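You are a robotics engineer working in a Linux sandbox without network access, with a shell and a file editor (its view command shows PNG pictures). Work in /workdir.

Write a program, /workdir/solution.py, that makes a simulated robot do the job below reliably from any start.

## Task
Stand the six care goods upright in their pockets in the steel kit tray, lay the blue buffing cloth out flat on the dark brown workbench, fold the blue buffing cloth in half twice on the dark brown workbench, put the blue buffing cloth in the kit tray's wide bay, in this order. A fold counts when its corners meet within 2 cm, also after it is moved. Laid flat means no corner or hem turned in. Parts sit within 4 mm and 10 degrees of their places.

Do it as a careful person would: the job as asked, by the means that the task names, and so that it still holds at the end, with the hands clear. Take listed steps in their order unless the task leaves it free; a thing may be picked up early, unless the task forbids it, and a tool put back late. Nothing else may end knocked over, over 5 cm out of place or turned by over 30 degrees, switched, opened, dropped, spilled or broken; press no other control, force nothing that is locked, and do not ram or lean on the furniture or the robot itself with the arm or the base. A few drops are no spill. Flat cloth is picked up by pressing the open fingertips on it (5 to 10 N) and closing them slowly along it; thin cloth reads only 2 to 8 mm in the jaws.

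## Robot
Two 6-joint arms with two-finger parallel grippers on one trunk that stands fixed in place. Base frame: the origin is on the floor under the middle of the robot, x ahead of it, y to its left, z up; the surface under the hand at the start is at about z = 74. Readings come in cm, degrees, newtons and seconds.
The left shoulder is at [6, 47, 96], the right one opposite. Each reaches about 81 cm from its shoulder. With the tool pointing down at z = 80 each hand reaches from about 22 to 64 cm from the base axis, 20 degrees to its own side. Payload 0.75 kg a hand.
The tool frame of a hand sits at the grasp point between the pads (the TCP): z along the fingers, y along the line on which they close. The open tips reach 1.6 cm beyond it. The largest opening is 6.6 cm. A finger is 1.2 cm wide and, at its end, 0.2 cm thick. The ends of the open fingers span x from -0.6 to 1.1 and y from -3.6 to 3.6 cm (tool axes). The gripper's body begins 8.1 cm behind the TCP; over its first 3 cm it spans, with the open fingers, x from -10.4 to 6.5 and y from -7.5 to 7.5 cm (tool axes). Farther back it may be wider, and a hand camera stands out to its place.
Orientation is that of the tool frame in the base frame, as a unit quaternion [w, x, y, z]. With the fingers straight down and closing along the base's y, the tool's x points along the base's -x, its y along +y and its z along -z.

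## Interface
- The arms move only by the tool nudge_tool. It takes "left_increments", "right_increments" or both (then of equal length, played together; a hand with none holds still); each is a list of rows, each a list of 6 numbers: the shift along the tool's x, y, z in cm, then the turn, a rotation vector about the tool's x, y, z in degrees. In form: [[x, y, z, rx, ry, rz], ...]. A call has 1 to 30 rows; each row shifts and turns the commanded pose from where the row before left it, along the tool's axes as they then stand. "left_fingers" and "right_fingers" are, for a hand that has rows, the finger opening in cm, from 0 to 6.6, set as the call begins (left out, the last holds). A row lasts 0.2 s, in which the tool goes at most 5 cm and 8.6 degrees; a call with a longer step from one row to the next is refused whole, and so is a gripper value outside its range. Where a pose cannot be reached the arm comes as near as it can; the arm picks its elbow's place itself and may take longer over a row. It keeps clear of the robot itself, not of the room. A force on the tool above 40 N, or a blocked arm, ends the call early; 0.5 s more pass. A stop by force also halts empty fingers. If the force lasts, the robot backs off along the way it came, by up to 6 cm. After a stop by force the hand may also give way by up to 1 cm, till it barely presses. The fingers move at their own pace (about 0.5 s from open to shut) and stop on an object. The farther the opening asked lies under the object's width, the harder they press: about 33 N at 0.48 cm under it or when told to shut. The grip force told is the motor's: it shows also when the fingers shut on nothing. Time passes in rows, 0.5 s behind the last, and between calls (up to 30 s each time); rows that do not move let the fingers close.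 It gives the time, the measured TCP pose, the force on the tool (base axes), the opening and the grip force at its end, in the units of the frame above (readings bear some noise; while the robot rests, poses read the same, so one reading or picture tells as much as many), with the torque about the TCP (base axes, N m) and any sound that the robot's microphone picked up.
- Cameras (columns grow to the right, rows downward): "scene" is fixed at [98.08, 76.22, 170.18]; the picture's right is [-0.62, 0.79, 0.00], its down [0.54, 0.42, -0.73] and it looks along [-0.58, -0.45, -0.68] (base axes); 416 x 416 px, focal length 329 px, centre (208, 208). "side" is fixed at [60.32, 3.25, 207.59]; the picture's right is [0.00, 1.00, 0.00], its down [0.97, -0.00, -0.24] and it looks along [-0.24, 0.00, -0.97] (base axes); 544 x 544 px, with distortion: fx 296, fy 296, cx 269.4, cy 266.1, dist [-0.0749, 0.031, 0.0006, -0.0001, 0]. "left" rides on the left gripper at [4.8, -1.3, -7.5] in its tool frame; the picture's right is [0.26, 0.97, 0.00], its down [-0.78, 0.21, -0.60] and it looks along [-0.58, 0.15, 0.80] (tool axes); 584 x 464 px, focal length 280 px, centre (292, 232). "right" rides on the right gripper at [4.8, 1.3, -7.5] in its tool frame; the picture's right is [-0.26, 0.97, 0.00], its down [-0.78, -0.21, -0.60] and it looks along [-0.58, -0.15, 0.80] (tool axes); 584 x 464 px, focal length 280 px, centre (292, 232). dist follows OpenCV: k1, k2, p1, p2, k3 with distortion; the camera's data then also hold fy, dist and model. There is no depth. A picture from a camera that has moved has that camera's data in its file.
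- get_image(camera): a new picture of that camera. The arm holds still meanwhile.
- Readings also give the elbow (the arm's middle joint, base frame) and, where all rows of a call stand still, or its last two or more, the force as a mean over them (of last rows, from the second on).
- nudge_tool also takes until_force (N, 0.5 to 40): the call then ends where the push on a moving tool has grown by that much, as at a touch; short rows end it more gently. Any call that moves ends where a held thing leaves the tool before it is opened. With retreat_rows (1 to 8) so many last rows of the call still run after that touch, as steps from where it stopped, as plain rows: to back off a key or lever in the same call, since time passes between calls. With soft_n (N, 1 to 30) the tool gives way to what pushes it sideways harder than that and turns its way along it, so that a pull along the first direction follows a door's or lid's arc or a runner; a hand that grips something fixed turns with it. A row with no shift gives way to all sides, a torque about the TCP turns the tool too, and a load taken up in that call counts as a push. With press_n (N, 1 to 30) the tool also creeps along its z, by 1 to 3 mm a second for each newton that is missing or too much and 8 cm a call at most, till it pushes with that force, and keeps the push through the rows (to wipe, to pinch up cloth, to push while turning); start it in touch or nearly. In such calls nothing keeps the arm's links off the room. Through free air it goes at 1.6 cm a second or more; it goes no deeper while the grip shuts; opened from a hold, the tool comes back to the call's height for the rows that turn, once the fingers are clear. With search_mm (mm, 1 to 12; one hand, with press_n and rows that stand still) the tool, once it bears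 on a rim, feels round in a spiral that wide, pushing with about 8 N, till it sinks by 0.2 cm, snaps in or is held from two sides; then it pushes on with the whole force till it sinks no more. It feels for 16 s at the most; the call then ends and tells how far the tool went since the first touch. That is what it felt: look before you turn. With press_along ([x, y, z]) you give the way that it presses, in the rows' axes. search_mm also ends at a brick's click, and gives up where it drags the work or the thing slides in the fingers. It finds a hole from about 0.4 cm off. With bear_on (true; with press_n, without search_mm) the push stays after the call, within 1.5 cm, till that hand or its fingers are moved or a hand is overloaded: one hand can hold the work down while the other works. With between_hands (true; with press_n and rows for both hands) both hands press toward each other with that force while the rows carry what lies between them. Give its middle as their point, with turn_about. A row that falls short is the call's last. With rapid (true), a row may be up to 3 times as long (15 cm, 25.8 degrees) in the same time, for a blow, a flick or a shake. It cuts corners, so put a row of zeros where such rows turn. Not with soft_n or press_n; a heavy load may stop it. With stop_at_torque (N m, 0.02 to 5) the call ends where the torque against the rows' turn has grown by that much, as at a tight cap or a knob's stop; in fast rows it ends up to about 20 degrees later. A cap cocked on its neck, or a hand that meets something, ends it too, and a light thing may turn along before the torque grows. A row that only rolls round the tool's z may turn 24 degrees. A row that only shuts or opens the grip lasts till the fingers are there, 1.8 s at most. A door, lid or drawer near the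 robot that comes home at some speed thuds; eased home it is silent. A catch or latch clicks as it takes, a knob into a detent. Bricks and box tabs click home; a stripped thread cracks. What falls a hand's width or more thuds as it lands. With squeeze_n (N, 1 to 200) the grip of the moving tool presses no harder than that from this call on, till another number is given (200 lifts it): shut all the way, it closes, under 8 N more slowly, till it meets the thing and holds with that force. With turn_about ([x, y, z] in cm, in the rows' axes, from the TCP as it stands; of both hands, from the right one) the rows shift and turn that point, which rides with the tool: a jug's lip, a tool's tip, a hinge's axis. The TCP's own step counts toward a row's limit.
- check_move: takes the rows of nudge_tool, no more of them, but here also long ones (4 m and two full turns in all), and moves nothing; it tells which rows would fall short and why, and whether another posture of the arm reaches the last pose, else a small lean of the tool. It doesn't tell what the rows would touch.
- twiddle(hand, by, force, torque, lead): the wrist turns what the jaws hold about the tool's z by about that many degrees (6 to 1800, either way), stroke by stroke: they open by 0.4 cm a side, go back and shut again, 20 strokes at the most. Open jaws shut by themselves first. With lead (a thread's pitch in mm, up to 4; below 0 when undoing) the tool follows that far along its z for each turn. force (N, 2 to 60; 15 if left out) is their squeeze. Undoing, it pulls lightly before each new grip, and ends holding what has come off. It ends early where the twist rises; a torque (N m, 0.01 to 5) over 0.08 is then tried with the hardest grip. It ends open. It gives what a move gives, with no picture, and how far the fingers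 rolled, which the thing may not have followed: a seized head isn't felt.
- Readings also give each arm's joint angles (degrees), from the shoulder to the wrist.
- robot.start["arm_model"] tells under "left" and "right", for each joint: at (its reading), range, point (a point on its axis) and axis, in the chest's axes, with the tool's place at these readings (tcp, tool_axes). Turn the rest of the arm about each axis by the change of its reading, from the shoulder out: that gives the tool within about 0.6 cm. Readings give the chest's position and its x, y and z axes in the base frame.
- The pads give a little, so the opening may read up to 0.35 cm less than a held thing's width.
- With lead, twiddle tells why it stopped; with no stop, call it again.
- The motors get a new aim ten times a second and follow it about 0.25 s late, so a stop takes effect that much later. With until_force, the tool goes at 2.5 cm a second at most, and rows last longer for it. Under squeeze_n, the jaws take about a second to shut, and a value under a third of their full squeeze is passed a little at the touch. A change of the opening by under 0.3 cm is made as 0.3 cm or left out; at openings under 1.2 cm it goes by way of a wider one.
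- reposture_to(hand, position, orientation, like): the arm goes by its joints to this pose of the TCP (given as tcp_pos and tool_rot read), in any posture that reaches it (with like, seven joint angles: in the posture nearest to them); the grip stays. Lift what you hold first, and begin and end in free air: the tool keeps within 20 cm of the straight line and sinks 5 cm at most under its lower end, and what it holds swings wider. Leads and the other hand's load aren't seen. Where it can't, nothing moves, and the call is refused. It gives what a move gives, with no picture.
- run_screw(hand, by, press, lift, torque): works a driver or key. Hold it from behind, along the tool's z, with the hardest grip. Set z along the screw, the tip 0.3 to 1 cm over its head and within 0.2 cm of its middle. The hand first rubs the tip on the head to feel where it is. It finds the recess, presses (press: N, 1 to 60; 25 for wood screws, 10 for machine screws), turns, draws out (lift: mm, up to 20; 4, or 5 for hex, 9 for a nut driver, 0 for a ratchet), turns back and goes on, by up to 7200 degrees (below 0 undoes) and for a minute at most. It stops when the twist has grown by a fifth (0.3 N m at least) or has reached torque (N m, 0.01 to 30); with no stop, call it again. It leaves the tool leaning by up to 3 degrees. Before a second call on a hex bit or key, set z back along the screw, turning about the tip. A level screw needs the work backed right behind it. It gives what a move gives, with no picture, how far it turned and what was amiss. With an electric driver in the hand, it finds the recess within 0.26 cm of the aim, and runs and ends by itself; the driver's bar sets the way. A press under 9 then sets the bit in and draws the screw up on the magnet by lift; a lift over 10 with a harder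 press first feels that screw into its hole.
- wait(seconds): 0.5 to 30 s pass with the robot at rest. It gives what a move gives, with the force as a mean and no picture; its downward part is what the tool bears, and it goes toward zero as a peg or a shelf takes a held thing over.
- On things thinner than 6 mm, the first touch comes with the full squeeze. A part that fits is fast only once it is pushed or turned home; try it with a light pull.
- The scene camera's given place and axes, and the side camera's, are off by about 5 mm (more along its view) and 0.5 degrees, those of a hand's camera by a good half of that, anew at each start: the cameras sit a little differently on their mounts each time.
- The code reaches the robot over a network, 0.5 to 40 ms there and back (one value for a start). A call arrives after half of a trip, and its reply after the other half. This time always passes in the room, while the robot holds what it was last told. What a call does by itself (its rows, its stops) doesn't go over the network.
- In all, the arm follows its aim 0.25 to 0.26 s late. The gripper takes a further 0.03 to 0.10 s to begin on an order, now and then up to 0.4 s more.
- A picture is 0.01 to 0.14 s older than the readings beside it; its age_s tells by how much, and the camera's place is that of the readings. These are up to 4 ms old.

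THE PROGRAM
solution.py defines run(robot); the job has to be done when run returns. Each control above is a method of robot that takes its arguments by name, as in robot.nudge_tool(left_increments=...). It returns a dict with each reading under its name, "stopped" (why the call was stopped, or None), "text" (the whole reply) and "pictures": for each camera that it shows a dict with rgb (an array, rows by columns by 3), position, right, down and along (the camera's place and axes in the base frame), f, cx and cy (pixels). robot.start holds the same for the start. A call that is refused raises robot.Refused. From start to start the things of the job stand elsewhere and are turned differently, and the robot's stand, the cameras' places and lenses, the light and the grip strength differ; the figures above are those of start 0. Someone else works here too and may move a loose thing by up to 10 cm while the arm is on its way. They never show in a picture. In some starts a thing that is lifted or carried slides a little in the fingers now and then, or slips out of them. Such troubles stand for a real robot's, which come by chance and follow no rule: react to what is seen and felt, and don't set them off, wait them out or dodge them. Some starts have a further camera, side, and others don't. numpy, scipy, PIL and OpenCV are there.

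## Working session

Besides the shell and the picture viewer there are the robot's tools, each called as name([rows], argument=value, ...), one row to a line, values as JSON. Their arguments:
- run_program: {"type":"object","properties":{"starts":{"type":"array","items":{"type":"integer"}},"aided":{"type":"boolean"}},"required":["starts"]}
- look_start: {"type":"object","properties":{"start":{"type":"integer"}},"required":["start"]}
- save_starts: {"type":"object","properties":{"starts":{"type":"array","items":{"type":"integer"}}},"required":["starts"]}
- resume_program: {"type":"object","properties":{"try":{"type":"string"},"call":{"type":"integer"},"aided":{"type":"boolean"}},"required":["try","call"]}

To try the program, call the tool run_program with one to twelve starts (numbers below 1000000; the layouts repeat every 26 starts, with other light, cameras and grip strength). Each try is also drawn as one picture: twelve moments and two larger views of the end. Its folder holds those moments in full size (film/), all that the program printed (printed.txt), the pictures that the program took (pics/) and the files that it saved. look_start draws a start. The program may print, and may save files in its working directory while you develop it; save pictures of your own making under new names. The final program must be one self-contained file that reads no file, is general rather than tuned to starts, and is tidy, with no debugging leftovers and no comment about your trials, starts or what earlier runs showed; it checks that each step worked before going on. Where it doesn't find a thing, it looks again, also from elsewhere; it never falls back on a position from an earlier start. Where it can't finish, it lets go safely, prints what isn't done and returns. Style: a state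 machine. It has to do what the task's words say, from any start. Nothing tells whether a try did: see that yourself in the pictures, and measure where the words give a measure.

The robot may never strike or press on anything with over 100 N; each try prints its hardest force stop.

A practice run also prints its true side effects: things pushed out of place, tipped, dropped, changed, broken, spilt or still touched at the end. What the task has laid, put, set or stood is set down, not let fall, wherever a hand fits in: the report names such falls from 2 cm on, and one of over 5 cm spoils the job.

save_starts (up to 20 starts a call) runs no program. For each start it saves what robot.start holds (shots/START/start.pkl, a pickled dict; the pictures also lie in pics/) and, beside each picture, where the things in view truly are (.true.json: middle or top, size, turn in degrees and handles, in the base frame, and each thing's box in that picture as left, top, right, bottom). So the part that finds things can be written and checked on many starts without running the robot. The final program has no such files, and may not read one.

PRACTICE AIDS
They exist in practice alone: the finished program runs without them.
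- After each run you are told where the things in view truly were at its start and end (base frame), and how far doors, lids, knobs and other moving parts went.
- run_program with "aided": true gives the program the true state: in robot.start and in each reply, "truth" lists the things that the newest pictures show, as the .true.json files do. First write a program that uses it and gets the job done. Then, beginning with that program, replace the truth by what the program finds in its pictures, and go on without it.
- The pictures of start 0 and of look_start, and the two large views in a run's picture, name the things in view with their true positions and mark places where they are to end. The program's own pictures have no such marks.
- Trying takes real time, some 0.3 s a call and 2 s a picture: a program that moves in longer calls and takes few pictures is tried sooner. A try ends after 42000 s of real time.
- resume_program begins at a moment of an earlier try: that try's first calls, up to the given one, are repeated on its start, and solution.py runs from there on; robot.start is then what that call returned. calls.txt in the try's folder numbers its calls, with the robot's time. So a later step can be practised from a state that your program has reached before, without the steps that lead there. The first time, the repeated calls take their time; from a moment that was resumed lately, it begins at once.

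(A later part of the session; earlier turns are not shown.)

```bash
cd /workdir && cat src/g_sheet.py
```

```text
# ---------------------------------------------------------------- seeing the cloth

LENGTH, WIDTH, CELL, LINE = 38.8, 29.3, 4.85, 0.8
QUARTER, STRAIGHT = vec(15.5, 20.5), 0.17
CLOTH_POINTS = BENCH_CHART.points(BENCH + 0.2)


def over(values, limit):
    return np.maximum(values - limit, 0)


def angle_between(a, b):
    return np.degrees(np.arccos(np.clip(a @ b, -1, 1)))


def on_bench(point):
    return vec(point[0], point[1], BENCH)


def disk(radius):
    size = 2 * int(round(radius / BENCH_CHART.cell)) + 1
    return cv2.getStructuringElement(cv2.MORPH_ELLIPSE, (size, size))


def sharpness(view, points, steepest=0.68):
    """How well a view shows points on the bench: 0 where it does not, or only at a slant."""
    distance = np.linalg.norm(points - view.pose.p, axis=-1)
    steep = (view.pose.p[2] - points[..., 2]) / distance
    return np.where(view.shows(view.project(points)) & (steep > steepest), steep ** 3 / distance, 0)


def cloth_chart(view, points, on_steel=False):
    """How much each cell of the bench's chart looks like the cloth, blue or white amid blue, in a view.

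    Glare takes the blue out of its white; but that cannot be allowed for on steel, which is as bright and only less blue."""
    glare, least = (0.0, 0.24) if on_steel else (0.15, 0.12)
    tint = view.tint - view.bench_tint.astype(np.float32)
    blueness = tint[..., 1] - tint[..., 0] + glare * np.clip((view.smooth[..., 1] - 225) / 25, 0, 1)
    blue_or_white = np.clip(np.minimum((blueness + 0.3 * tint[..., 2] - 0.42) / 0.3, (blueness - least) / 0.1) + 0.5, 0, 1)
    pixels = view.project(points)
    blue = cv2.morphologyEx((sample(view.likeness("blue"), pixels) > 0.5).astype(np.uint8), cv2.MORPH_OPEN, disk(0.2))
    return sample(blue_or_white, pixels) * cv2.dilate(blue, disk(1.4))


def paleness(view, points):
    """How far from blue a view shows the points."""
    return sample(view.tint[..., 0] - view.tint[..., 1], view.project(points))


def weave_chart(pale):
    """For each cell, a complex number whose angle is four times the heading of the cloth's white lines there."""
    pale = cv2.GaussianBlur(pale, (0, 0), 1.2)
    slope = np.gradient(pale, axis=1) + 1j * np.gradient(pale, axis=0)
    return ndimage.uniform_filter(slope ** 4 / (np.abs(slope) ** 2 + 1e-9), 7)


def white_line(view, point, across, reach):
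    """How far across from a point a view shows the white line that runs by it within reach, or None."""
    steps = np.arange(-reach, reach + 0.01, 0.1)
    points = point + steps[:, None, None] * across + np.arange(-1.6, 1.7, 0.2)[:, None] * np.cross(UP, across)
    pale = np.median(paleness(view, points), axis=1)
    peak = over(pale, (pale.max() + np.median(pale)) / 2) * (np.abs(steps - steps[pale.argmax()]) < 0.7)
    P('  line %.2f at %.2f' % (pale.max() - np.median(pale), peak @ steps / (peak.sum() + 1e-9)))
    return peak @ steps / peak.sum() if peak.max() > 0.08 else None


def first_lines(white):
    """How far the first white lines are from a corner's short and long hem, by whether these are white themselves."""
    return np.where(white, CELL + LINE / 2, (vec(LENGTH, WIDTH) - LINE / 2) % CELL)


def hem_ahead(view, tip, along):
    """How far `along` from fingertips that hover over the cloth a view shows its end, or None if that is out of sight."""
    across = np.cross(along, UP) * np.sign(np.cross(along, UP) @ (view.pose.p - tip))
    steps = np.arange(1.0, 10, 0.2)
    points = on_bench(tip) + 0.2 * UP + steps[:, None, None] * along + np.arange(0.6, 3.2, 0.2)[:, None] * across
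    cloth = np.median(cloth_chart(view, points), axis=1)
    end = np.cumsum(cloth - 0.3).argmax()
    P('  ahead %.1f' % steps[end], ''.join('%d' % (9 * x) for x in cloth), view.shows(view.project(points[end] + along)).mean())
    return steps[end] if 3 < steps[end] < 8.5 and view.shows(view.project(points[end] + along)).mean() > 0.5 else None


Tip = collections.namedtuple("Tip", "place legs flaw")


class Layers(collections.namedtuple("Layers", "outer top gaps flap bend")):
    """What shows at a folded cloth's open corner: where its outermost hems meet, its top corner, and their gaps along each hem."""

    def apart(self, covered=0.0):
        """How far apart the corners lie at most, if the top layer hides others that lie so far within it."""
        return np.inf if self.flap else norm(over(self.gaps, 0) + covered) + 4 * over(self.bend, STRAIGHT)


class Sheet:
    """The cloth as views show it at some height above the bench, each place taken from the view that shows it best."""

    def __init__(self, world, views=(), height=0.2, on_steel=False):
        self.bench, self.height, self.on_steel = world.surface(), height, on_steel
        self.likeness, self.pale, self.sharpness = np.zeros((3, *BENCH_CHART.shape), np.float32)
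        self.mask, self.weave = np.zeros(BENCH_CHART.shape, np.uint8), np.zeros(BENCH_CHART.shape, complex)
        self.share, self.outline, self.depth = 0.0, None, None
        for view in views:
            self.add(view)

    def add(self, view):
        points = BENCH_CHART.points(BENCH + self.height)
        likeness, pale, shown = cloth_chart(view, points, self.on_steel), paleness(view, points), sharpness(view, points)
        better = shown > self.sharpness
        for chart, seen in ((self.likeness, likeness), (self.pale, pale), (self.weave, weave_chart(pale)), (self.sharpness, shown)):
            chart[better] = seen[better]
        mask = cv2.morphologyEx((cv2.GaussianBlur(self.likeness, (0, 0), 0.7) > 0.5).astype(np.uint8), cv2.MORPH_OPEN, disk(0.4))
        pieces, count = ndimage.label(mask)
        sizes = ndimage.sum(self.bench, pieces, range(1, count + 1)) * BENCH_CHART.cell ** 2
        if count and sizes.max() > 8:
            self.mask = ndimage.binary_fill_holes(pieces == 1 + sizes.argmax()).astype(np.uint8)
            contour = cv2.findContours(self.mask, cv2.RETR_EXTERNAL, cv2.CHAIN_APPROX_NONE)[0][0][:, 0]
            self.outline = np.column_stack([BENCH_CHART.places(contour), np.full(len(contour), BENCH)])
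            self.share = self.mask.sum() * BENCH_CHART.cell ** 2 / (LENGTH * WIDTH)
            self.depth = distance_chart(self.mask == 0) - distance_chart(self.mask == 1)

    def unseen(self):
        """Points to which the cloth may go on beyond what the views show."""
        return CLOTH_POINTS[(cv2.dilate(self.mask, disk(1.0)) > 0) & (self.sharpness == 0)]

    def rectangle(self):
        """The least rectangle round the cloth: a frame with y along its long side, toward the left, and its size."""
        (x, y), size, angle = cv2.minAreaRect(self.outline[:, :2].astype(np.float32))
        return Pose(vec(x, y, BENCH), about_z(wrap(angle + 90 * (size[0] > size[1]), 180))), np.sort(size)

    def corner(self, far, left):
        """Where the cloth's edges meet at a corner of its rectangle, given by signs, and how far it stays from there."""
        frame, size = self.rectangle()
        points = frame.local(self.outline)[:, :2] * (far, left)
        gaps = np.linalg.norm(points - size / 2, axis=1)
        corner = np.percentile(points[gaps < gaps.min() + 4.5], 85, axis=0)
        return frame.apply(np.append(corner * (far, left), 0)), np.linalg.norm(points - corner, axis=1).min()

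    def hems_meet(self, far, left):
        """The same by the hems well away from that corner, which may be turned in."""
        frame, size = self.rectangle()
        points = size / 2 - frame.local(self.outline)[:, :2] * (far, left)
        corner = [np.median(points[np.argsort(np.abs(points[:, 1 - i] - 10) + points[:, i] / 4)[:30], i]) for i in (0, 1)]
        return frame.apply(np.append((size / 2 - corner) * (far, left), 0)), np.linalg.norm(points - corner, axis=1).min()

    def strays(self, size, corner):
        """How far at the most the outline strays from a rectangle of that size: by its corners' places, their cuts, and its dents."""
        signs = np.array([(1, 1), (1, -1), (-1, -1), (-1, 1)])
        corners, cuts = map(np.array, zip(*[corner(*sign) for sign in signs]))
        seen, ideal = (points @ (1, 1j) for points in (corners[:, :2], signs * (size + 0.6) / 2))
        fitted = seen.mean() + ideal * np.exp(1j * np.angle(np.vdot(ideal, seen - seen.mean())))
        edges = np.linspace(corners, np.roll(corners, 1, axis=0), 60).reshape(-1, 3)
        uncut = (spatial.distance.cdist(edges, corners) > 2 * cuts).all(1)
        return vec(np.abs(seen - fitted).max(), cuts.max(), (-on_chart(self.depth, edges) * uncut).max())

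    def turned_in(self, corner, ways, white):
        """Where the white lines put the flat cloth's corner, whose long and short hems run these ways, and how much of it is missing."""
        steps, band = np.arange(0.5, 1.5, 0.02) * CELL, np.arange(1.2, 1.81, 0.05) * CELL
        for way, across in (ways, ways[::-1], ways):
            pale = np.median(sample(self.pale, BENCH_CHART.cells(corner + steps[:, None, None] * way + band[:, None] * across)), axis=1)
            corner = corner + way * np.angle(over(pale, np.median(pale)) ** 2 @ np.exp(2j * np.pi * steps / CELL)) / (2 * np.pi) * CELL
        corner = corner + (CELL - first_lines(white)) @ ways
        points = (self.outline - corner) @ ways.T
        hems = [points[np.abs(points[:, 1 - i] - 1.5 * CELL) < 1.5, i].min(initial=CELL) for i in (0, 1)]
        P('  hems', np.round(hems, 2), white)
        return corner, max((points - np.clip(hems, -0.3, 0.3)).sum(1).min() / np.sqrt(2), max(hems))

    def evenness(self, left):
        """How well the white lines near one end of the flat cloth keep their distance from its hem: under 0.5 if that is rolled or pleated."""
        frame, steps = self.rectangle()[0], np.arange(0, 24, 0.2)
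        cells = BENCH_CHART.cells(frame.p + np.arange(-12, 12.1, 0.5)[:, None, None] * frame.R[:, 0] + left * steps[:, None] * frame.R[:, 1])
        inside = 0.2 * (sample(self.depth, cells) > 0).sum(1, keepdims=True) - steps
        pale = sample(self.pale, cells)
        lines = over(pale, ndimage.minimum_filter1d(pale, 11)) ** 3 * (np.abs(inside - 1.5 * CELL) < CELL)
        return (lines * np.cos(2 * np.pi * inside / CELL)).sum() / (lines.sum() + 1e-6)

    def middle_line(self, axis):
        """How far along an axis of its rectangle the flat cloth's middle line lies off its true middle: away from the one hem that is white."""
        (frame, size), whiteness = self.rectangle(), []
        for side in (-1, 1):
            steps = side * (size[axis] / 2 + np.arange(-2.6, 0.6, 0.1))
            cells = BENCH_CHART.cells(frame.p + steps[:, None, None] * frame.R[:, axis] + np.arange(-11, 12, 0.5)[:, None] * frame.R[:, 1 - axis])
            cloth, pale = sample(self.likeness, cells), sample(self.pale, cells)
            whiteness.append(np.median((cloth ** 2 * (pale - pale.min(0))).sum(0)))
        return LINE / 2 * (1 if whiteness[0] > whiteness[1] else -1)

    def white_hems(self, far, left):
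        """Whether the short and the long hem are white at a corner of the flat cloth, given by signs."""
        return np.array([left * self.middle_line(1) < 0, far * self.middle_line(0) < 0])

    def to_middle(self, aside, view, point, reach):
        """The step from a point to so far aside from the middle of the flat cloth's width, if a view shows the line there within reach."""
        across = self.rectangle()[0].R[:, 0]
        return across * (white_line(view, point + (self.middle_line(0) - aside) * across, across, reach) or 0.0)

    def across_weave(self, place, way):
        """How far a direction is from following the white lines round a place, from 0 to 1."""
        points = place + box_points(*[np.arange(-6, 6.1, 0.4)] * 2, (0,))
        weave = on_chart(self.weave, points) * (on_chart(self.depth, points) > 0.8)
        return (abs(weave.sum()) - (weave.sum() * np.exp(-4j * np.radians(heading(way)))).real) / (2 * np.abs(weave).sum() + 1e-3)

    def cut(self, start, way, across):
        """Along a band from `start`, 1.2 to 3.8 cm to one side: the steps from where it meets the cloth on, and its paleness at each."""
        steps = np.arange(-4, 14, 0.1)
        cells = BENCH_CHART.cells(start + steps[:, None, None] * way + np.arange(1.2, 3.9, 0.2)[:, None] * across)
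        cloth, pale = (np.median(sample(chart, cells), axis=1) for chart in (self.likeness, self.pale))
        edge = np.cumsum(0.5 - cloth[steps < 6]).argmax() + 1
        return steps[edge:], pale[edge:]

    def creased_on_line(self, corner, way, across):
        """Whether a strip has its full width at a corner of its crease, and that lies on a white line, so that none shows just inside it."""
        (steps, pale), (back, _) = self.cut(corner, way, across), self.cut(corner + WIDTH / 2 * way, -way, across)
        P('  crease', ''.join('%d' % np.clip((x - pale.min()) * 12, 0, 9) for x in pale[:32]), 'narrow %.1f' % (steps[0] + back[0]))
        return steps[0] + back[0] < 0.75 and (pale - np.minimum.accumulate(pale))[:32].max() < 0.15

    def outer_corner(self, corner, ways):
        """Near a folded cloth's open corner, whose long and short hems run these ways, where the outermost of them meet."""
        for way, across in (ways, ways[::-1], ways):
            corner = corner + way * (self.cut(corner, way, across)[0][0] - 0.05)
        return corner

    def top_corner(self, corner, ways, white):
        """Near there, where the first cross of white lines puts the top layer's corner, whether it is folded over, and its bend.

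        `white` tells which of its hems, that at the end and that at the side, are white themselves."""
        pale = (self.pale - np.median(self.pale[self.mask > 0])) * (self.depth > 0.2)
        pale = cv2.GaussianBlur(pale, (0, 0), 0.25 / BENCH_CHART.cell)
        at = lambda points: ndimage.map_coordinates(pale, np.moveaxis(BENCH_CHART.cells(points), -1, 0)[::-1], order=1)
        lengths, offsets = first_lines(white), box_points(*[np.arange(-0.9, 3.3, 0.1)] * 2, (0,))[:, :2]
        crosses = corner + (lengths + offsets) @ ways
        legs = np.array([[about_z(angle) @ way for angle in range(-24, 25, 3)] for way in -ways])
        fits = at(crosses[:, None, None, None] + legs[:, :, None] * np.arange(-1.8, 3.9, 0.3)[:, None]).mean(-1)
        best = (fits.max(2).sum(1) - 0.02 * np.linalg.norm(offsets, axis=1)).argmax()
        legs = legs[(0, 1), fits[best].argmax(1)]
        within = at(crosses[best] + box_points(*[np.r_[-3.2:-1.5:0.2, 1.1:3.6:0.2]] * 2, (0,))[:, :2] @ legs)
        contrast, stain = fits[best].max(1).min() - np.median(within), within.max() - np.median(within)
        hem, plain = np.argsort(~white)
        bend = self.bend(crosses[best] + lengths[plain] * legs[plain], legs[hem], -legs[plain], contrast) if white.sum() == 1 else 0.0
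        P('  top %.2f %.2f %.2f' % (contrast, stain, bend), (crosses[best] + lengths @ legs - corner) @ ways.T); self.cross = crosses[best], legs * lengths[:, None]  #D
        return crosses[best] + lengths @ legs, stain > 0.55 * contrast, bend

    def bend(self, start, outward, along, contrast):
        """How far a white hem, a cell `outward` from a line that begins at `start`, bends on its way into the corner: it does if that stands up."""
        steps = np.arange(2.6, 6.0, 0.05)
        pale = sample(self.pale, BENCH_CHART.cells(start + np.arange(0.6, 3.5, 0.2)[:, None, None] * along + steps[:, None] * outward))
        edges = 0.05 * (np.maximum.accumulate(pale, axis=1) < np.median(pale[:, :20]) + 0.42 * contrast).sum(1)
        inward = np.median(edges[9:]) - edges[:8]
        return max(inward.max(), -inward.min() - 0.5)

    def layers(self, corner, ways, white):
        """Both of these."""
        outer = self.outer_corner(corner, ways)
        top, flap, bend = self.top_corner(outer, ways, white)
        return Layers(outer, top, ways @ (top - outer), flap, bend)

    def tips(self):
        """The outline's convex corners, each with the directions of its two legs and how unlike a true corner it is."""
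        ring = np.vstack([self.outline, self.outline[:1]])
        run = np.append(0, np.cumsum(np.linalg.norm(np.diff(ring, axis=0), axis=1)))
        steps = np.arange(0, run[-1], 0.2)
        at = lambda shift: np.column_stack([np.interp(steps + shift, run, ring[:, i], period=run[-1]) for i in range(3)])
        bulge = on_chart(self.depth, (at(-2.5) + at(2.5)) / 2) > 0
        bulge = bulge * np.linalg.norm((at(-2.5) + at(2.5)) / 2 - at(0), axis=1)
        found = np.flatnonzero((bulge == ndimage.maximum_filter1d(bulge, 21, mode="wrap")) & (bulge > 0.6))
        legs = [[unit(at(5 * side)[i] - at(side)[i]) for side in (-1, 1)] for i in found]
        return [Tip(at(0)[i], pair, min(abs(angle_between(*pair) - 90) / 30, 1) + min(over(1.35, bulge[i]) / 0.5, 1))
                for i, pair in zip(found, legs)]

    def alignment(self, start, end, parts=4):
        """How well the white lines on the cloth's side of a line follow it, from -1 to 1: they do along a hem that lies on top."""
        inward = unit(np.cross(end - start, UP))
        inward *= np.sign(inward @ (self.outline.mean(0) - start))
        points = np.linspace(start, end, 160)[:, None] + np.arange(0, 6, 0.25)[:, None] * inward
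        weave = (on_chart(self.weave, points) * (on_chart(self.depth, points) > 1.2)).reshape(parts, -1)
        return np.mean((weave.sum(1) * np.exp(-4j * np.radians(heading(end - start)))).real / (np.abs(weave).sum(1) + 1e-3))

    def true_corners(self):
        """The places of the outline's tips, those first that are square and lie along the white lines."""
        doubt = lambda tip: tip.flaw - sum(self.alignment(tip.place, tip.place + 9 * leg, 1) for leg in tip.legs)
        return [tip.place for tip in sorted(self.tips(), key=doubt)]

    def offset(self, view, point, radius):
        """How far from where it was charted a closer view shows the cloth round a point, or None if it differs."""
        likeness, shown = cloth_chart(view, CLOTH_POINTS), sharpness(view, CLOTH_POINTS, 0.4)
        column, row = np.round(BENCH_CHART.cells(point)).astype(int)
        half, reach = int(radius / BENCH_CHART.cell), 20
        around = lambda chart, size: cv2.getRectSubPix(np.float32(chart), (2 * size + 1,) * 2, (float(column), float(row)))
        weight = around(shown > 0, half) * disk(half * BENCH_CHART.cell)
        misfit = cv2.matchTemplate(around(self.likeness, half + reach), around(likeness, half), cv2.TM_SQDIFF, mask=weight)
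        shifts = np.stack(np.meshgrid(*[np.arange(-reach, reach + 1)] * 2), -1) * BENCH_CHART.cell
        misfit = misfit * BENCH_CHART.cell ** 2 + 0.3 * np.linalg.norm(shifts, axis=2)
        share = np.exp((misfit.min() - misfit) / 0.3)
        shift = (shifts * share[..., None]).sum((0, 1)) / share.sum()
        cloth = (around(likeness, half) * weight).sum() * BENCH_CHART.cell ** 2
        P('  offset', -shift, 'misfit %.1f cloth %.0f' % (misfit.min(), cloth))
        return flat(-shift) if misfit.min() < 2 + radius and norm(shift) < 3.6 and cloth > 6 else None
```

```bash
cd /workdir && cat src/d_tray.py; head -60 runs/219_start353/out.txt | cut -c1-150
```

```text
# ---------------------------------------------------------------- the tray

FLOOR, FOAM, RIM = 74.4, 76.4, 76.8
TRAY_HALF = vec(13.4, 12.3)
STRIP, STRIP_EDGE, BAY = -9.637, -6.126, 3.5
# kind of thing, middle in the tray's frame, half sizes (one for a round pocket)
POCKETS = (("brush", vec(STRIP, 9.755), (2.92, 0.92)), ("block", vec(STRIP, 5.53), (2.62, 1.52)),
           ("jar", vec(STRIP, -4.117), (2.52,)), ("bar", vec(STRIP - 1.91, 1.21), (1.22, 1.22)),
           ("bar", vec(STRIP + 1.91, 1.21), (1.22, 1.22)), ("bottle", vec(STRIP, -9.545), (1.72,)))


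def level_frame(x, y, yaw):
    return Pose([x, y, 0.0], about_z(yaw))


def tray_edges():
    """Edge points in the tray's frame, the directions in which each drops off, and which belong to the rim."""
    rows = []

    def straight(middle, drop, half, z, step, rim=False):
        rows.extend((np.append(middle + t * drop[::-1], z), np.append(drop, 0), rim)
                    for t in np.linspace(-half, half, int(2 * half / step) + 1))

    for _, middle, half in POCKETS:
        if len(half) == 1:
            for angle in np.linspace(0, 360, int(18 * half[0]), endpoint=False):
                rows.append((np.append(middle, FOAM) + half[0] * direction(angle), -direction(angle), False))
        else:
            for out in (vec(1, 0), vec(-1, 0), vec(0, 1), vec(0, -1)):
                straight(middle + out * half, -out, 0.8 * np.abs(out[::-1]) @ half, FOAM, 0.3)
    straight(vec(STRIP_EDGE, 0), vec(1, 0), 11.0, FOAM, 0.4)
    for out in (vec(1, 0), vec(-1, 0), vec(0, 1), vec(0, -1)):
        straight(out * TRAY_HALF, out, np.abs(out[::-1]) @ TRAY_HALF - 1.4, RIM, 0.7, True)
    return [np.array(column) for column in zip(*rows)]


EDGE_POINTS, EDGE_DROPS, EDGE_IS_RIM = tray_edges()


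def edge_field(view, points):
    """Edge directions (cosine and sine of the doubled angle) of the picture resampled at a raster of points."""
    pixels = view.project(points)
    shown = cv2.erode(view.shows(pixels).astype(np.uint8), np.ones((5, 5), np.uint8))
    shade = sample(view.shade, pixels)
    gx, gy = cv2.Sobel(shade, -1, 1, 0) / 8, cv2.Sobel(shade, -1, 0, 1) / 8
    size = np.hypot(gx, gy) + 1e-6
    weight = np.minimum(size / 0.07, 1) * shown / size ** 2
    return [cv2.GaussianBlur(weight * part, (0, 0), 1.3) for part in (gx * gx - gy * gy, 2 * gx * gy)]


def match_edges(field, cells, normals):
    """Best score and shift (in cells) of an outline over an edge field."""
    low = np.floor(cells.min(0))
    index = np.round(cells - low).astype(int)
    score = 0
    for plane, values in zip(field, (normals[:, 0] ** 2 - normals[:, 1] ** 2, 2 * normals[:, 0] * normals[:, 1])):
        pattern = np.zeros(index.max(0)[::-1] + 1, np.float32)
        np.add.at(pattern, (index[:, 1], index[:, 0]), values)
        score = score + cv2.matchTemplate(plane, pattern, cv2.TM_CCORR)
    _, best, _, place = cv2.minMaxLoc(score)
    return best / len(cells), place - low


def search_tray(view, low=(8, -45), high=(85, 90), cell=0.3):
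    """The tray's likeliest frame within a region, and its score."""
    chart = Chart(low, high, cell)
    field = edge_field(view, chart.points(FOAM + 0.2))
    best = (0.0, None)
    for yaw in np.arange(0, 360, 3):
        spin = about_z(yaw)[:2, :2]
        score, shift = match_edges(field, EDGE_POINTS[:, :2] @ spin.T / cell, EDGE_DROPS[:, :2] @ spin.T)
        if score > best[0]:
            best = (score, level_frame(*chart.places(shift), yaw))
    return best


def align_view(view, tray):
    """Turn and shift a roughly known camera so that the tray's edges fall near their image."""
    middle = tray.apply([STRIP / 2, 0, FOAM])
    distance = norm(middle - view.pose.p)
    along = (middle - view.pose.p) / distance
    right = unit(np.cross(view.pose.R[:, 1], along))
    facing = Pose(view.pose.p, np.column_stack([right, np.cross(along, right), along]))
    flatten = lambda points: facing.local(points)[:, :2] / facing.local(points)[:, 2:] * distance
    points = tray.apply(EDGE_POINTS)
    flat = flatten(points)
    tangents = flatten(points + 0.05 * np.cross(EDGE_DROPS, UP) @ tray.R.T) - flat
    normals = tangents[:, ::-1] * vec(1, -1) / np.linalg.norm(tangents, axis=1)[:, None]
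    margin = 4 + 0.2 * distance
    chart = Chart(flat.min(0) - margin, flat.max(0) + margin, distance / 200, facing)
    field = edge_field(view, chart.points(distance))
    best = (-1.0,)
    for roll in np.arange(-9, 9.1, 1.5):
        for scale in (0.92, 0.96, 1.0, 1.04, 1.08):
            spin = about_z(roll)[:2, :2]
            cells = chart.cells(scale * flat @ spin.T)
            score, shift = match_edges(field, cells, normals @ spin.T)
            if score > best[0]:
                best = (score, chart.places(cells + shift))
    seen = view.project(facing.apply(np.column_stack([best[1], np.full(len(flat), distance)])))
    shown, start = view.shows(seen), view.pose
    misses = lambda x: (view.pixels(start.moved(x).local(points)) - seen)[shown].ravel() / 20
    view.pose = start.moved(robust_fit(misses, np.zeros(6), spread(2, 2, 2, 5, 5, 5), 6)[0])


def visible_edges(view, tray):
    """The tray's edge points that make clean edges in a view: points, pixels, normals, and where the far side is darker."""
    points, drops = tray.apply(EDGE_POINTS), EDGE_DROPS @ tray.R.T
    pixels, normals = view.normals(points, np.cross(drops, UP), drops)
    wall = ((view.project(points - 2 * UP) - pixels) * normals).sum(1)
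    clean = np.where(EDGE_IS_RIM, wall < -2, (wall < 0.5) | (wall > 4)) & view.shows(pixels, 8)
    return points[clean], pixels[clean], normals[clean], (EDGE_IS_RIM | (wall > 0.5))[clean]


def fit_view(view, tray, sureness=spread(3, 3, 3, 8, 8, 8), reaches=(8, 6, 4, 3, 3)):
    """Move the view's camera until the tray's edges fit. Returns the share that fits and the pose's information."""
    start, fault = view.pose, np.zeros(6)
    for reach in reaches:
        points, pixels, normals, darker = visible_edges(view, tray)
        if len(points) < 10:
            return 0.0, None
        steps, values = profiles(view.shade, pixels, normals, reach + 1)
        rise = values[:, 2:] - values[:, :-2]
        light = np.exp(values)
        offsets, found = peaks(steps[1:-1], np.where(darker[:, None], -rise, np.abs(rise)), 0.045, 0.12,
                               np.abs(light[:, 2:] - light[:, :-2]))
        edges = pixels + offsets[:, None] * normals

        def misses(x):
            return ((view.pixels(start.moved(x).local(points)) - edges) * normals).sum(1)[found] / (reach / 5)

        fault, miss, information = robust_fit(misses, fault, sureness)
        view.pose = start.moved(fault)
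    return float((np.abs(miss) < 1.3).sum() / len(points)), information


def edge_information(view, tray):
    """The information that the tray's edges would give about the camera's pose in this view."""
    points, pixels, normals, _ = visible_edges(view, tray)
    if len(points) < 0.6 * len(EDGE_POINTS):
        return None
    misses = lambda x: ((view.pixels(view.pose.moved(x).local(points)) - pixels) * normals).sum(1) / 0.6
    return robust_fit(misses, np.zeros(6), np.eye(6), 1)[2]


# ---------------------------------------------------------------- the bench

BENCH_CHART = Chart((14, -70), (90, 85), 0.2)


def bench_grain(view):
    """The bench's mottle on the chart as a view shows it, and where the bench is bare."""
    points = BENCH_CHART.points(BENCH)
    pixels = view.project(points)
    steep = view.pose.p[2] - BENCH > 0.55 * np.linalg.norm(points - view.pose.p, axis=2)
    plain = cv2.GaussianBlur(sample(view.likeness("bench"), pixels), (0, 0), 1.5) > 0.6
    bare = cv2.erode((plain & steep & view.shows(pixels)).astype(np.float32), np.ones((5, 5)))
    shade = sample(view.shade, pixels)
    fine, coarse = (cv2.GaussianBlur(shade * bare, (0, 0), width) / (cv2.GaussianBlur(bare, (0, 0), width) + 1e-4)
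                    for width in (1.5, 6))
    return np.clip(fine - coarse, -0.08, 0.08) * bare, bare


def fit_to_bench(view, grain):
    """Move the view's camera until the bench's mottle matches the known one. Returns the matches and their information."""
    start, fault, half = view.pose, np.zeros(6), 18
    for reach, noises in ((30, (30, 10, 4)), (8, (3, 1.5)), (4, (1.0,))):
        own, bare = bench_grain(view)
        cells, shifts = [], []
        for row in range(half + reach, BENCH_CHART.shape[0] - half - reach, half):
            for column in range(half + reach, BENCH_CHART.shape[1] - half - reach, half):
                around = lambda image, size: image[row - size:row + size + 1, column - size:column + size + 1]
                if around(bare, half).mean() < 0.8 or (around(grain, half) != 0).mean() < 0.7:
                    continue
                scores = cv2.matchTemplate(around(grain, half + reach), around(own, half), cv2.TM_CCOEFF_NORMED)
                _, best, _, (x, y) = cv2.minMaxLoc(scores[1:-1, 1:-1])
                if best > 0.55:
                    lines = np.array([scores[y + 1, x:x + 3], scores[y:y + 3, x + 1]])
                    finer = (lines[:, 2] - lines[:, 0]) / (2 * np.maximum(2 * best - lines[:, 0] - lines[:, 2], 1e-4))
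                    cells.append((column, row))
                    shifts.append(vec(x, y) + 1 - reach + np.clip(finer, -1, 1))
        if len(cells) < 10:
            return 0, None
        on_bench = lambda cells: np.column_stack([BENCH_CHART.places(cells), np.full(len(cells), BENCH)])
        pixels, points = view.project(on_bench(cells)), on_bench(np.add(cells, shifts))
        for noise in noises:
            misses = lambda x: (view.pixels(start.moved(x).local(points)) - pixels).ravel() / noise
            fault, miss, information = robust_fit(misses, fault, spread(2, 2, 2, 5, 5, 5))
        view.pose = start.moved(fault)
    return int((np.hypot(*miss.reshape(-1, 2).T) < 1.5).sum()), information


# ---------------------------------------------------------------- calibration

class Calibration:
    """Both arms' errors and the tray's place, fitted to all sightings. Place 0 is the bench's, which stays put."""

    def __init__(self, arms, tray):
        self.arms = arms
        self.sightings = []
        self.places = [np.zeros(3)]
        self.doubt = None
        self.relocate(tray)

    @property
    def tray(self):
        return level_frame(*self.places[-1])

    def relocate(self, tray):
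        """The tray stands somewhere new; earlier sightings keep their own place."""
        self.places.append(vec(*tray.p[:2], heading(tray.R[:, 0])))
        self.solve()

    def equation(self, arm, q, place):
        """Predicted camera pose, slope of a sighting's miss in all unknowns, and the scatter from joint play."""
        camera, own = arm.camera_at(q)
        size = len(arm.errors)
        slope = np.zeros((6, 2 * size + 3 * len(self.places)))
        first = size * self.arms.index(arm)
        slope[:, first:first + size] = -own
        first = 2 * size + 3 * place
        slope[:2, first:first + 2] = np.eye(2)
        slope[:, first + 2] = np.append(np.radians(np.cross(UP, camera.p - np.append(self.places[place][:2], 0))), UP)
        play = own[:, :6] * Arm.JOINT_PLAY
        return camera, slope, play @ play.T + 0.03 ** 2 * np.eye(6)

    def solve(self):
        """Refit everything; returns the worst sighting's squared miss."""
        sureness = spread(*Arm.ERROR_SPREAD, *Arm.ERROR_SPREAD, *[1e-3] * 3, *[5.0] * (3 * len(self.places) - 3))
        worst = 0.0
        for _ in range(4):
            information, worst = sureness.copy(), 0.0
            pull = sureness @ np.concatenate([arm.errors for arm in self.arms] + [np.zeros(3 * len(self.places))])
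            for arm, q, place, seen, scatter in self.sightings:
                camera, slope, play = self.equation(arm, q, place)
                miss = camera.twist_to(level_frame(*self.places[place]) @ seen)
                weight = np.linalg.inv(scatter + play)
                information += slope.T @ weight @ slope
                pull += slope.T @ weight @ miss
                worst = max(worst, miss @ weight @ miss)
            self.doubt = np.linalg.inv(information)
            step = -self.doubt @ pull
            for unknown in [arm.errors for arm in self.arms] + self.places:
                unknown += step[:len(unknown)]
                step = step[len(unknown):]
        return worst

    def add(self, arm, view, information, of_tray=True):
        """Take in a view that was fitted to the tray or the bench; drops it and returns False if it contradicts the rest."""
        place = len(self.places) - 1 if of_tray else 0
        self.sightings.append((arm, view.q, place, level_frame(*self.places[place]).inverse() @ view.pose,
                               np.linalg.inv(information + 1e-3 * np.eye(6))))
        if self.solve() < 40:
            return True
        self.sightings.pop()
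        self.solve()
        return False

    def touch(self, arm, height):
        """Take in that the fingertips bear on the bench while they seem to be at that height above it."""
        camera = arm.camera_at(arm.q)[0]
        slope = np.append(UP, np.radians(np.cross(arm.tool.apply((0, 0, TIP)) - camera.p, UP)))
        if -0.7 < height < 1.2:
            self.sightings.append((arm, arm.q, 0, camera.shifted(-height * UP), np.linalg.inv(np.outer(slope, slope) / 0.08 ** 2 + 1e-3 * np.eye(6))))
            self.solve()

    def gain(self, arm, q, information):
        """How much a sighting from joint readings q would tell."""
        _, slope, play = self.equation(arm, q, len(self.places) - 1)
        scatter = play + np.linalg.inv(information + 1e-3 * np.eye(6))
        return np.linalg.slogdet(scatter + slope @ self.doubt @ slope.T)[1] - np.linalg.slogdet(scatter)[1]

    def viewpoints(self, arm, blank, count=90):
        """Safe joint readings from which the hand's camera sees the tray, each with what it would tell."""
        random = np.random.default_rng(len(self.sightings))
        tray, view, found = self.tray, copy.copy(blank), []
        middle = tray.apply([STRIP / 2, 0, FOAM])
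        for _ in range(4000):
            place = vec(random.uniform(25, 60), random.uniform(-25, 75), random.uniform(95, 114))
            along = unit(middle - place)
            right = unit(np.cross(random.normal(size=3), along))
            R = np.column_stack([right, np.cross(along, right), along]) @ turn(random.uniform((-20, 0, 0), (20, 25, 0)))
            tool = Pose(place - R @ arm.mount.p, R)
            if not 22 < norm(middle - place) < 80 or R[2, 2] > -0.25 or tool.apply(GRIPPER)[:, 2].min() < 90:
                continue
            q = arm.joints_for(tool, arm.model.at * vec(1, 1, 1, 0, 1, 0))
            if q is None or abs(q[3]) > 70 or abs(q[5]) > 130 or q[4] < 20 or tool.p[0] < 24:
                continue
            view.pose = arm.camera_at(q)[0]
            information = edge_information(view, tray)
            if information is not None:
                found.append((q, information))
                if len(found) == count:
                    break
        return found
[0 0s] STATE wake 0
[2 2s] STATE find_tray 1
[6 10s] STATE calibrate_left 7
[23 52s] TROUBLE calibrate_left the tray is not where it was seen
[23 52s] STATE back_off 39
[23 52s] STATE find_tray 39
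[26 56s] STATE calibrate_left 43
[40 87s] TROUBLE calibrate_left the tray is not where it was seen
[40 87s] STATE back_off 67
[40 87s] STATE find_tray 67
[52 116s] STATE calibrate_left 89
[66 147s] TROUBLE calibrate_left the tray is not where it was seen
[66 147s] STATE back_off 113
[66 147s] STATE find_tray 113
[69 153s] STATE calibrate_left 118
[83 183s] TROUBLE calibrate_left the tray is not where it was seen
[83 183s] STATE back_off 141
[83 183s] STATE find_tray 141
[86 190s] STATE calibrate_left 147
[100 221s] TROUBLE calibrate_left the tray is not where it was seen
[100 221s] STATE back_off 171
[100 221s] STATE find_tray 171
[112 250s] STATE calibrate_left 192
[126 280s] TROUBLE calibrate_left the tray is not where it was seen
[126 280s] STATE back_off 215
[126 280s] STATE find_tray 215
[129 286s] STATE calibrate_left 220
[143 317s] TROUBLE calibrate_left the tray is not where it was seen
[143 317s] STATE back_off 242
[143 317s] STATE find_tray 242
[146 324s] STATE calibrate_left 247
[160 354s] TROUBLE calibrate_left the tray is not where it was seen
[160 354s] STATE back_off 270
[160 354s] STATE find_tray 270
[172 383s] STATE calibrate_left 291
[186 413s] TROUBLE calibrate_left the tray is not where it was seen
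[186 413s] STATE back_off 314
[186 413s] STATE find_tray 314
[189 420s] STATE calibrate_left 320
[203 451s] TROUBLE calibrate_left the tray is not where it was seen
[203 451s] STATE back_off 344
[203 451s] STATE find_tray 344
[206 458s] STATE calibrate_left 350
[220 488s] TROUBLE calibrate_left the tray is not where it was seen
[220 488s] STATE back_off 373
[220 488s] STATE find_tray 373
[232 517s] STATE calibrate_left 395
[246 548s] TROUBLE calibrate_left the tray is not where it was seen
[246 548s] STATE back_off 418
[246 548s] STATE find_tray 418
[249 554s] STATE calibrate_left 424
[263 585s] TROUBLE calibrate_left the tray is not where it was seen
[263 585s] STATE back_off 446
[263 585s] STATE find_tray 446
[266 590s] STATE calibrate_left 451
[280 621s] TROUBLE calibrate_left the tray is not where it was seen
[280 621s] STATE back_off 475
[280 621s] STATE find_tray 475
[292 650s] STATE calibrate_left 498
[305 686s] STATE survey 526
```

```bash
cd /workdir && cat src/dev3.py; cat sh.py; ls runs/219_start353 | head -20; ls runs/219_start353/pics | head -30; cat opts.txt
```

```text
import os, pickle, time
LOG=[]; OUT=open('out.txt','w'); T0=time.time(); WHY=collections.Counter()
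np.set_printoptions(linewidth=200,suppress=True,precision=2,legacy='1.25')
class Spy:
    def __init__(s,r): s.r=r; s.start=r.start; s.Refused=r.Refused; s.clock=r.start.get('clock',0); s.truth=r.start.get('truth'); s.n=0; s.last=r.start; s.aided='truth' in r.start; SPY.append(s)
    def __getattr__(s,name):
        def call(**k):
            try: r=getattr(s.r,name)(**k)
            except s.Refused as e: P('REFUSED',name,str(e)[:200]); s.n+=1; raise
            s.n+=1; s.clock=r.get('clock',s.clock); s.truth=r.get('truth',s.truth); s.aided|='truth' in r
            if 'clock' in r: s.last=r
            extra={k:v for k,v in r.items() if k not in ('text','pictures','truth','stopped','clock','chest position','chest axes') and not k.startswith(('left_','right_')) and 'joints allow' not in k and 'stops so far' not in k}
            if extra and name!='get_image': P('EXTRA',name,str(extra)[:400])
            if r.get('stopped'): P('STOPPED',name,r['stopped'])
            return r
        return call
V={}; SPY=[]; JOBS=[]; GAUGE=[np.zeros(3)]
def P(*a): print('[%d %.0fs]'%(SPY[0].n,SPY[0].clock),*a,file=OUT,flush=True)
def true(name): return [t for t in (SPY[0].truth or []) if name in t['name']]
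def CLOTH(tag,grip=None,look=True):
    if not SPY[0].aided: return
    cams=JOBS[0].body.fixed_cameras
    if tag.startswith(('arch','shut')) and not OPT.get('deep'): return P(' ',tag)
    if grip is not None and look: JOBS[0].body.look(grip.arm); LOG[-1]['tag']=tag
    if tag in('decide','FINAL') or grip is not None: cams=[None]+cams
    TRUTH.clear()
    for cam in cams:
        if cam: SPY[0].get_image(camera=cam)
        if true('blue'): break
    else: return P('TRUE',tag,'not seen')
    t=true('blue')[0]; tr=true('steel kit tray')
    if tr: GAUGE[0]=flat(JOBS[0].world.tray.p-tr[0]['centre'])
    c=np.array(t['own_corners'])+GAUGE[0]; d=np.sort(spatial.distance.pdist(c)); h=np.sort(spatial.distance.pdist(c[:,:2]))
    TRUTH[:]=[d,t]
    if tag in('down','FINAL','hang'):
        l=JOBS[0].world.tray.local(c); P('TRUE',tag,'x',(l[:,0]-BAY).round(1),'y',l[:,1].round(1),'z',(c[:,2]-FLOOR).round(1),'top',t['top_z'],'max %.1f'%d[-1])
    elif grip is None: P('TRUE',tag,'open',t['lies_open'],'top',t['top_z'],(c-BENCH*UP).round(1).tolist(),'gaps',d.round(1),'level %.1f'%h[-1])
    else: P('TRUE',tag,'in',((c-grip.hem)@grip.inward).round(1),'side',((c-grip.hem)@grip.side).round(1),'z',(c[:,2]-BENCH).round(1),'top',t['top_z'],'max %.1f'%d[-1])
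def LAYERS(tag,l,ways):
    txt='LAYERS %-6s est %s %.1f %s'%(tag,l.gaps.round(1),norm(l.gaps),'FLAP'*int(l.flap)+' b%.2f'%l.bend); r=LOG[-1]['pose'][0]-l.outer; txt+=' w%d%d sl %s'%(*LOG[-1]['white'],(-ways@r/r[2]).round(1))
    if true('blue'):
        c=np.array(true('blue')[0]['own_corners'])+GAUGE[0]; k=np.argsort(np.linalg.norm(c-l.outer,axis=1))[:2] if tag=='before' else range(4); k=sorted(k); c=c[k]; e=(c-l.outer)@ways.T
        txt+=' | true %s end %s side %s z %s max %.1f top %s'%(list(k),e[:,0].round(1),e[:,1].round(1),(c[:,2]-BENCH).round(1),spatial.distance.pdist(c).max(),true('blue')[0]['top_z'])
    P(txt)
def CORNER(tag,arm,corner,inward,missing):
    LOG[-1].update(tag='set',at=corner+3*inward,note='%s %.1f'%(tag[:2],missing)); txt=''
    if true('blue'):
        c=np.array(true('blue')[0]['own_corners']); k=np.linalg.norm(c-corner,axis=1).argmin(); txt='| c%d in %.1f z %.1f'%(k,48.6-norm(flat(c[k]-c[k-2])),c[k,2]-BENCH); LOG[-1]['note']+=' '+txt[2:]
    P('CORNER',tag,arm.side,corner[:2].round(1),'missing %.2f'%missing,txt,'sl %.1f'%((corner-LOG[-1]['pose'][0])@inward/(LOG[-1]['pose'][0][2]-BENCH)))
VIEWS=[]; TRUTH=[]; OPT=eval('dict(%s)'%open('/workdir/opts.txt').read())
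def EXTRA(job,point,tag='bay',ds=(26,30,34),clear=87):
    a=job.left; qs=list(itertools.islice(a.viewpoints(point,ds,clear),24)); got=qs[:1]
    while qs and len(got)<3: got.append(max(qs,key=lambda q:min(norm(a.camera_at(q)[0].p-a.camera_at(g)[0].p) for g in got)))
    for q in got: job.body.travel(a,q,fingers=OPEN); job.body.look(a); LOG[-1]['tag']=tag
_decide=ClothJob.decide
def decide(s):
    r=_decide(s); P('VERDICT',r.__name__)
    if OPT.get('spots') and s.done>1:
        f,size=s.sheet.rectangle()
        if s.done==2:
            for a in s.arms:
                q=next(a.viewpoints(f.apply((0,a.sign*13,0.5)),(24,28,32),81),None); s.body.park(s.body.other(a))
                if q is not None: s.body.travel(a,q,fingers=OPEN); s.body.look(a); LOG[-1]['tag']='strip'
        else: s.body.park(s.right); EXTRA(s,f.p+UP,'quarter',(22,26,30),82)
    if TRUTH and OPT.get('gate'):
        d,t=TRUTH
        if r.__name__=='fold_again' and d[1]>2.3: P('GATE strip'); s.done=0; r=s.spread
        if r.__name__=='stow' and d[-1]>3.2: P('GATE quarter'); s.done=0; r=s.pull
    return None if OPT.get('once') and r.__name__ in('spread','pull','turn_over') and any(k[0]=='first fold' for k in s.attempts) else r
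ClothJob.decide=decide
_add=Sheet.add
def add(s,v):
    if not s.sharpness.any(): VIEWS.clear()
    VIEWS.append(v); _add(s,v)
Sheet.add=add
def SHOW(job):
    sheet=job.sheet; im=np.zeros(BENCH_CHART.shape+(3,),np.uint8); best=np.zeros(BENCH_CHART.shape)
    for v in VIEWS:
        s=sharpness(v,CLOTH_POINTS); b=s>best; im[b]=sample(v.rgb,v.project(CLOTH_POINTS))[b]; best[b]=s[b]
    im=(255*(im/255.)**0.7).astype(np.uint8)
    for t in sheet.tips(): cv2.circle(im,tuple(np.round(BENCH_CHART.cells(t.place)).astype(int).tolist()),4,(255,0,0),1)
    im=cv2.getRectSubPix(im,(260,300),tuple(map(float,BENCH_CHART.cells(sheet.outline.mean(0))))).transpose(1,0,2)[::-1,::-1]
    cv2.imwrite('sheet_%04d.jpg'%SPY[0].n,np.ascontiguousarray(im[:,:,::-1])); P('  views',len(VIEWS))
_look=Body.look
def look(self,arm):
    v=_look(self,arm); v.n=SPY[0].n
    LOG.append(dict(n=SPY[0].n,side=arm.side,q=arm.q.copy(),pose=(v.pose.p,v.pose.R),mount=(arm.mount.p,arm.mount.R),opening=arm.opening,truth=SPY[0].truth,errors=arm.errors.copy(),tint=v.bench_tint))
    return v
Body.look=look
def dump(**k): pickle.dump(dict(log=LOG,start={a:b for a,b in SPY[0].start.items() if a!='pictures'},**k),open('log.pkl','wb'))
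def bare_view(v):
    for k in ('smooth','shade','tint','tint_bounds','rgb'): v.__dict__.pop(k,None)
    v.likenesses={}; return v
class Saver(pickle.Pickler):
    def persistent_id(s,o):
        if isinstance(o,type) and globals().get(o.__name__) is o and o.__module__==Pose.__module__: return ('cls',o.__name__)
        if isinstance(o,Spy): return ('robot',)
        if isinstance(o,Kind): return ('kind',o.name)
        if isinstance(o,np.ndarray) and o.shape[:2]==(464,584) and o.dtype==np.float32: return ('none',)
class Loader(pickle.Unpickler):
    def persistent_load(s,p): return None if p[0]=='none' else globals()[p[1]] if p[0]=='cls' else SPY[0] if p[0]=='robot' else KINDS[p[1]]
def mark(r): return [r['clock']]+list(r['left_tcp_pos'])+list(r['right_tcp_pos'])
def keep(job,state):
    import gzip
    with gzip.open('ck_%d.pkz'%SPY[0].n,'wb',1) as f:
        pickle.dump(dict(n=SPY[0].n,mark=mark(SPY[0].last),state=state),f); Saver(f).dump(job)
    P('KEPT',state)
def opener(f):
    import gzip
    return gzip.open(f,'rb') if f.endswith('z') else open(f,'rb')
def revive():
    import glob
    m=np.array(mark(SPY[0].start)); best=[]
    for f in glob.glob('/workdir/runs/*/ck_*.pk?'):
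        h=pickle.load(opener(f)); d=np.abs(np.array(h['mark'])-m); best.append((d[0]*0.05+d[1:].sum(),f))
    d,f=min(best,key=lambda b:(round(b[0],2),[-ord(c) for c in b[1]]))
    with opener(f) as fh: h=pickle.load(fh); job=Loader(fh).load()
    (job.world.__dict__).setdefault('cramped',[]); [getattr(job,'job',job).__dict__.setdefault(*kv) for kv in dict(tray_home=None,tray_goal=None,troubled=set()).items()]; job.__dict__.setdefault('holds',[]); hasattr(job,'hands') and (job.hands.__dict__.setdefault('calibration',job.job.calibration), job.hands.__dict__.setdefault('blanks',{}), job.hands.__dict__.setdefault('pinches',{}), job.__dict__.setdefault('tucked',None), job.sheet and job.sheet.__dict__.setdefault('share',job.sheet.mask.sum()*0.04/LENGTH/WIDTH), job.__dict__.setdefault('swept',{}), job.sheet and (job.sheet.__dict__.setdefault('height',0.2), job.sheet.__dict__.setdefault('on_steel',False))); job.body.clock=0; job.began=time.monotonic(); job.body.__dict__.setdefault('bench_tints',{}); SPY[0].n=h['n']; P('REVIVED',f,'%.2f'%d,h['state']); job.body.note(SPY[0].start)
    if d>1.0:
        for arm in job.body.arms: job.body.synchronise(arm)
    return job,h['state']
KEEP={'chart_bench','fold_again','stow','wipe'}
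def drive(job,state):
    while state:
        if state.__name__ in KEEP: keep(job,state.__name__)
        if state.__name__ in('spread','pull','turn_over') and (time.time()>OPT.get('until',1e11) or os.path.exists('/workdir/stop.flag')): return P('TIME')
        if state.__name__=='choose' and (not OPT.get('goods',1) or OPT.get('goods')=='auto' and job.world.tray.p[1]>39): return
        if state.__name__ in OPT.get('stop',()): return
        WHY.clear(); t=time.time(); P('STATE',state.__name__,int(t-T0))
        try: state=state()
        except Exception as trouble:
            import traceback; P('TROUBLE',state.__name__,trouble if isinstance(trouble,Trouble) else 'Error '+traceback.format_exc()); state=job.recover(state)
            if not isinstance(trouble,(Trouble,SPY[0].Refused)): open('/workdir/stop.flag','w')
        if WHY: P('  why',dict(WHY))
Machine.run=drive
def variant():
    L=open('/workdir/variants.txt').read().strip().split('\n'); open('/workdir/variants.txt','w').write('\n'.join(L[1:]+L[:1])); P('VARIANT',L[0]); return eval('dict(%s)'%L[0])
def main(robot):
    if time.time()>OPT.get('until',1e11)-600: return
    if robot.start['clock']<1:
        job=Job(robot); JOBS.append(job); job.run(job.wake); state='finish'
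    else:
        job,state=revive(); JOBS.append(job); V.update(variant())
        for k in V:
            if k.isupper() and len(k)>1: setattr(FaceGrip,k,V[k])
    if isinstance(job,Job):
        job.run(job.make_way); job=ClothJob(job); state='chart_bench'
    job.run(getattr(job,V.get('state',state))); g=job.job; OPT.get('once') or (g.run(g.tidy_up), g.run(g.withdraw)); P('END',job.done,g.undone(),dict(job.attempts))
def run(robot):
    robot=Spy(robot)
    try: main(robot)
    except Exception:
        import traceback; P(traceback.format_exc()); print('EXC')
    import resource; P('real',time.time()-T0,'began',time.ctime(T0),'cpu',time.process_time(),'MB',resource.getrusage(0).ru_maxrss//1024)
    dump()
exec(open('an.py').read())
import re,gzip
def P(*a): pass
WHY=collections.Counter()
class Loader(pickle.Unpickler):
    def persistent_load(s,p): return None if p[0] in('none','robot') else globals()[p[1]] if p[0]=='cls' else KINDS[p[1]]
def job_of(f):
    with (gzip.open(f) if f.endswith('z') else open(f,'rb')) as fh: pickle.load(fh); return Loader(fh).load()
def world_of(d): return job_of(sorted(glob.glob('runs/%s/ck_*.pkz'%d),key=os.path.getmtime)[-1]).world
def sheets(d,want=lambda n,true:True):
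    world=world_of(d); true=None; ns=[e['n'] for e in pickle.load(open(f'runs/{d}/log.pkl','rb'))['log']]
    for l in open('runs/%s/out.txt'%d,errors='ignore'):
        m=re.match(r'\[(\d+) .*TRUE decide open (\S+) top (\S+) (\[\[.*\]\])',l)
        if m: true=(float(m[2]),float(m[3]),np.array(eval(m[4]))+BENCH*UP)
        m=re.match(r'\[(\d+) .* views (\d+)',l)
        if m and want(int(m[1]),true):
            s=Sheet(world); s.n=int(m[1]); s.true=true; s.run=d; own=[n for n in ns if n<=s.n][-int(m[2]):]; s.views=hand_views(d,lambda e:e['n'] in own)[1]
            for v in s.views: s.add(v)
            yield s
def mosaic(sheet,r=27,k=1.3,lines=(),text=''):
    im=np.zeros(BENCH_CHART.shape+(3,),np.uint8); best=np.zeros(BENCH_CHART.shape)
    for v in sheet.views:
        s=sharpness(v,CLOTH_POINTS); b=s>best; im[b]=sample(v.rgb,v.project(CLOTH_POINTS))[b]; best[b]=s[b]
    im=(255*(im/255.)**0.7).astype(np.uint8); px=lambda p:tuple(np.round(BENCH_CHART.cells(p)).astype(int).tolist())
    for t in sheet.tips(): cv2.circle(im,px(t.place),4,(255,0,0),1)
    if sheet.true:
        for c in sheet.true[2]: cv2.circle(im,px(c),1,(255,255,0),2)
    for i,(a,b) in enumerate(lines): cv2.line(im,px(a),px(b),((0,255,0),(255,0,255))[i>0],1)
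    im=cv2.getRectSubPix(im,(int(r*8),int(r*10)),tuple(map(float,BENCH_CHART.cells(sheet.rectangle()[0].p)))).transpose(1,0,2)[::-1,::-1]
    im=cv2.resize(np.ascontiguousarray(im),None,fx=k,fy=k); cv2.putText(im,'%s/%d %s'%(sheet.run.replace('_start','.'),sheet.n,text),(2,12),0,0.42,(255,255,0)); return im
calls.txt
ck_1079.pkz
ck_1237.pkz
ck_327.pkz
ck_766.pkz
film
film.png
log.pkl
out.txt
pics
printed.txt
sheet_0352.jpg
sheet_0374.jpg
sheet_0414.jpg
sheet_0458.jpg
sheet_0499.jpg
sheet_0544.jpg
sheet_0584.jpg
sheet_0626.jpg
sheet_0687.jpg
000_left.json
000_left.png
000_right.json
000_right.png
000_scene.json
000_scene.png
000_side.json
000_side.png
006_side.json
006_side.png
007_scene.json
007_scene.png
008_left.json
008_left.png
010_left.json
010_left.png
013_left.json
013_left.png
015_left.json
015_left.png
019_left.json
019_left.png
022_left.json
022_left.png
024_left.json
024_left.png
028_left.json
028_left.png
031_side.json
031_side.png
goods='auto',gate=0,again=1,once=0,until=1799045875
```

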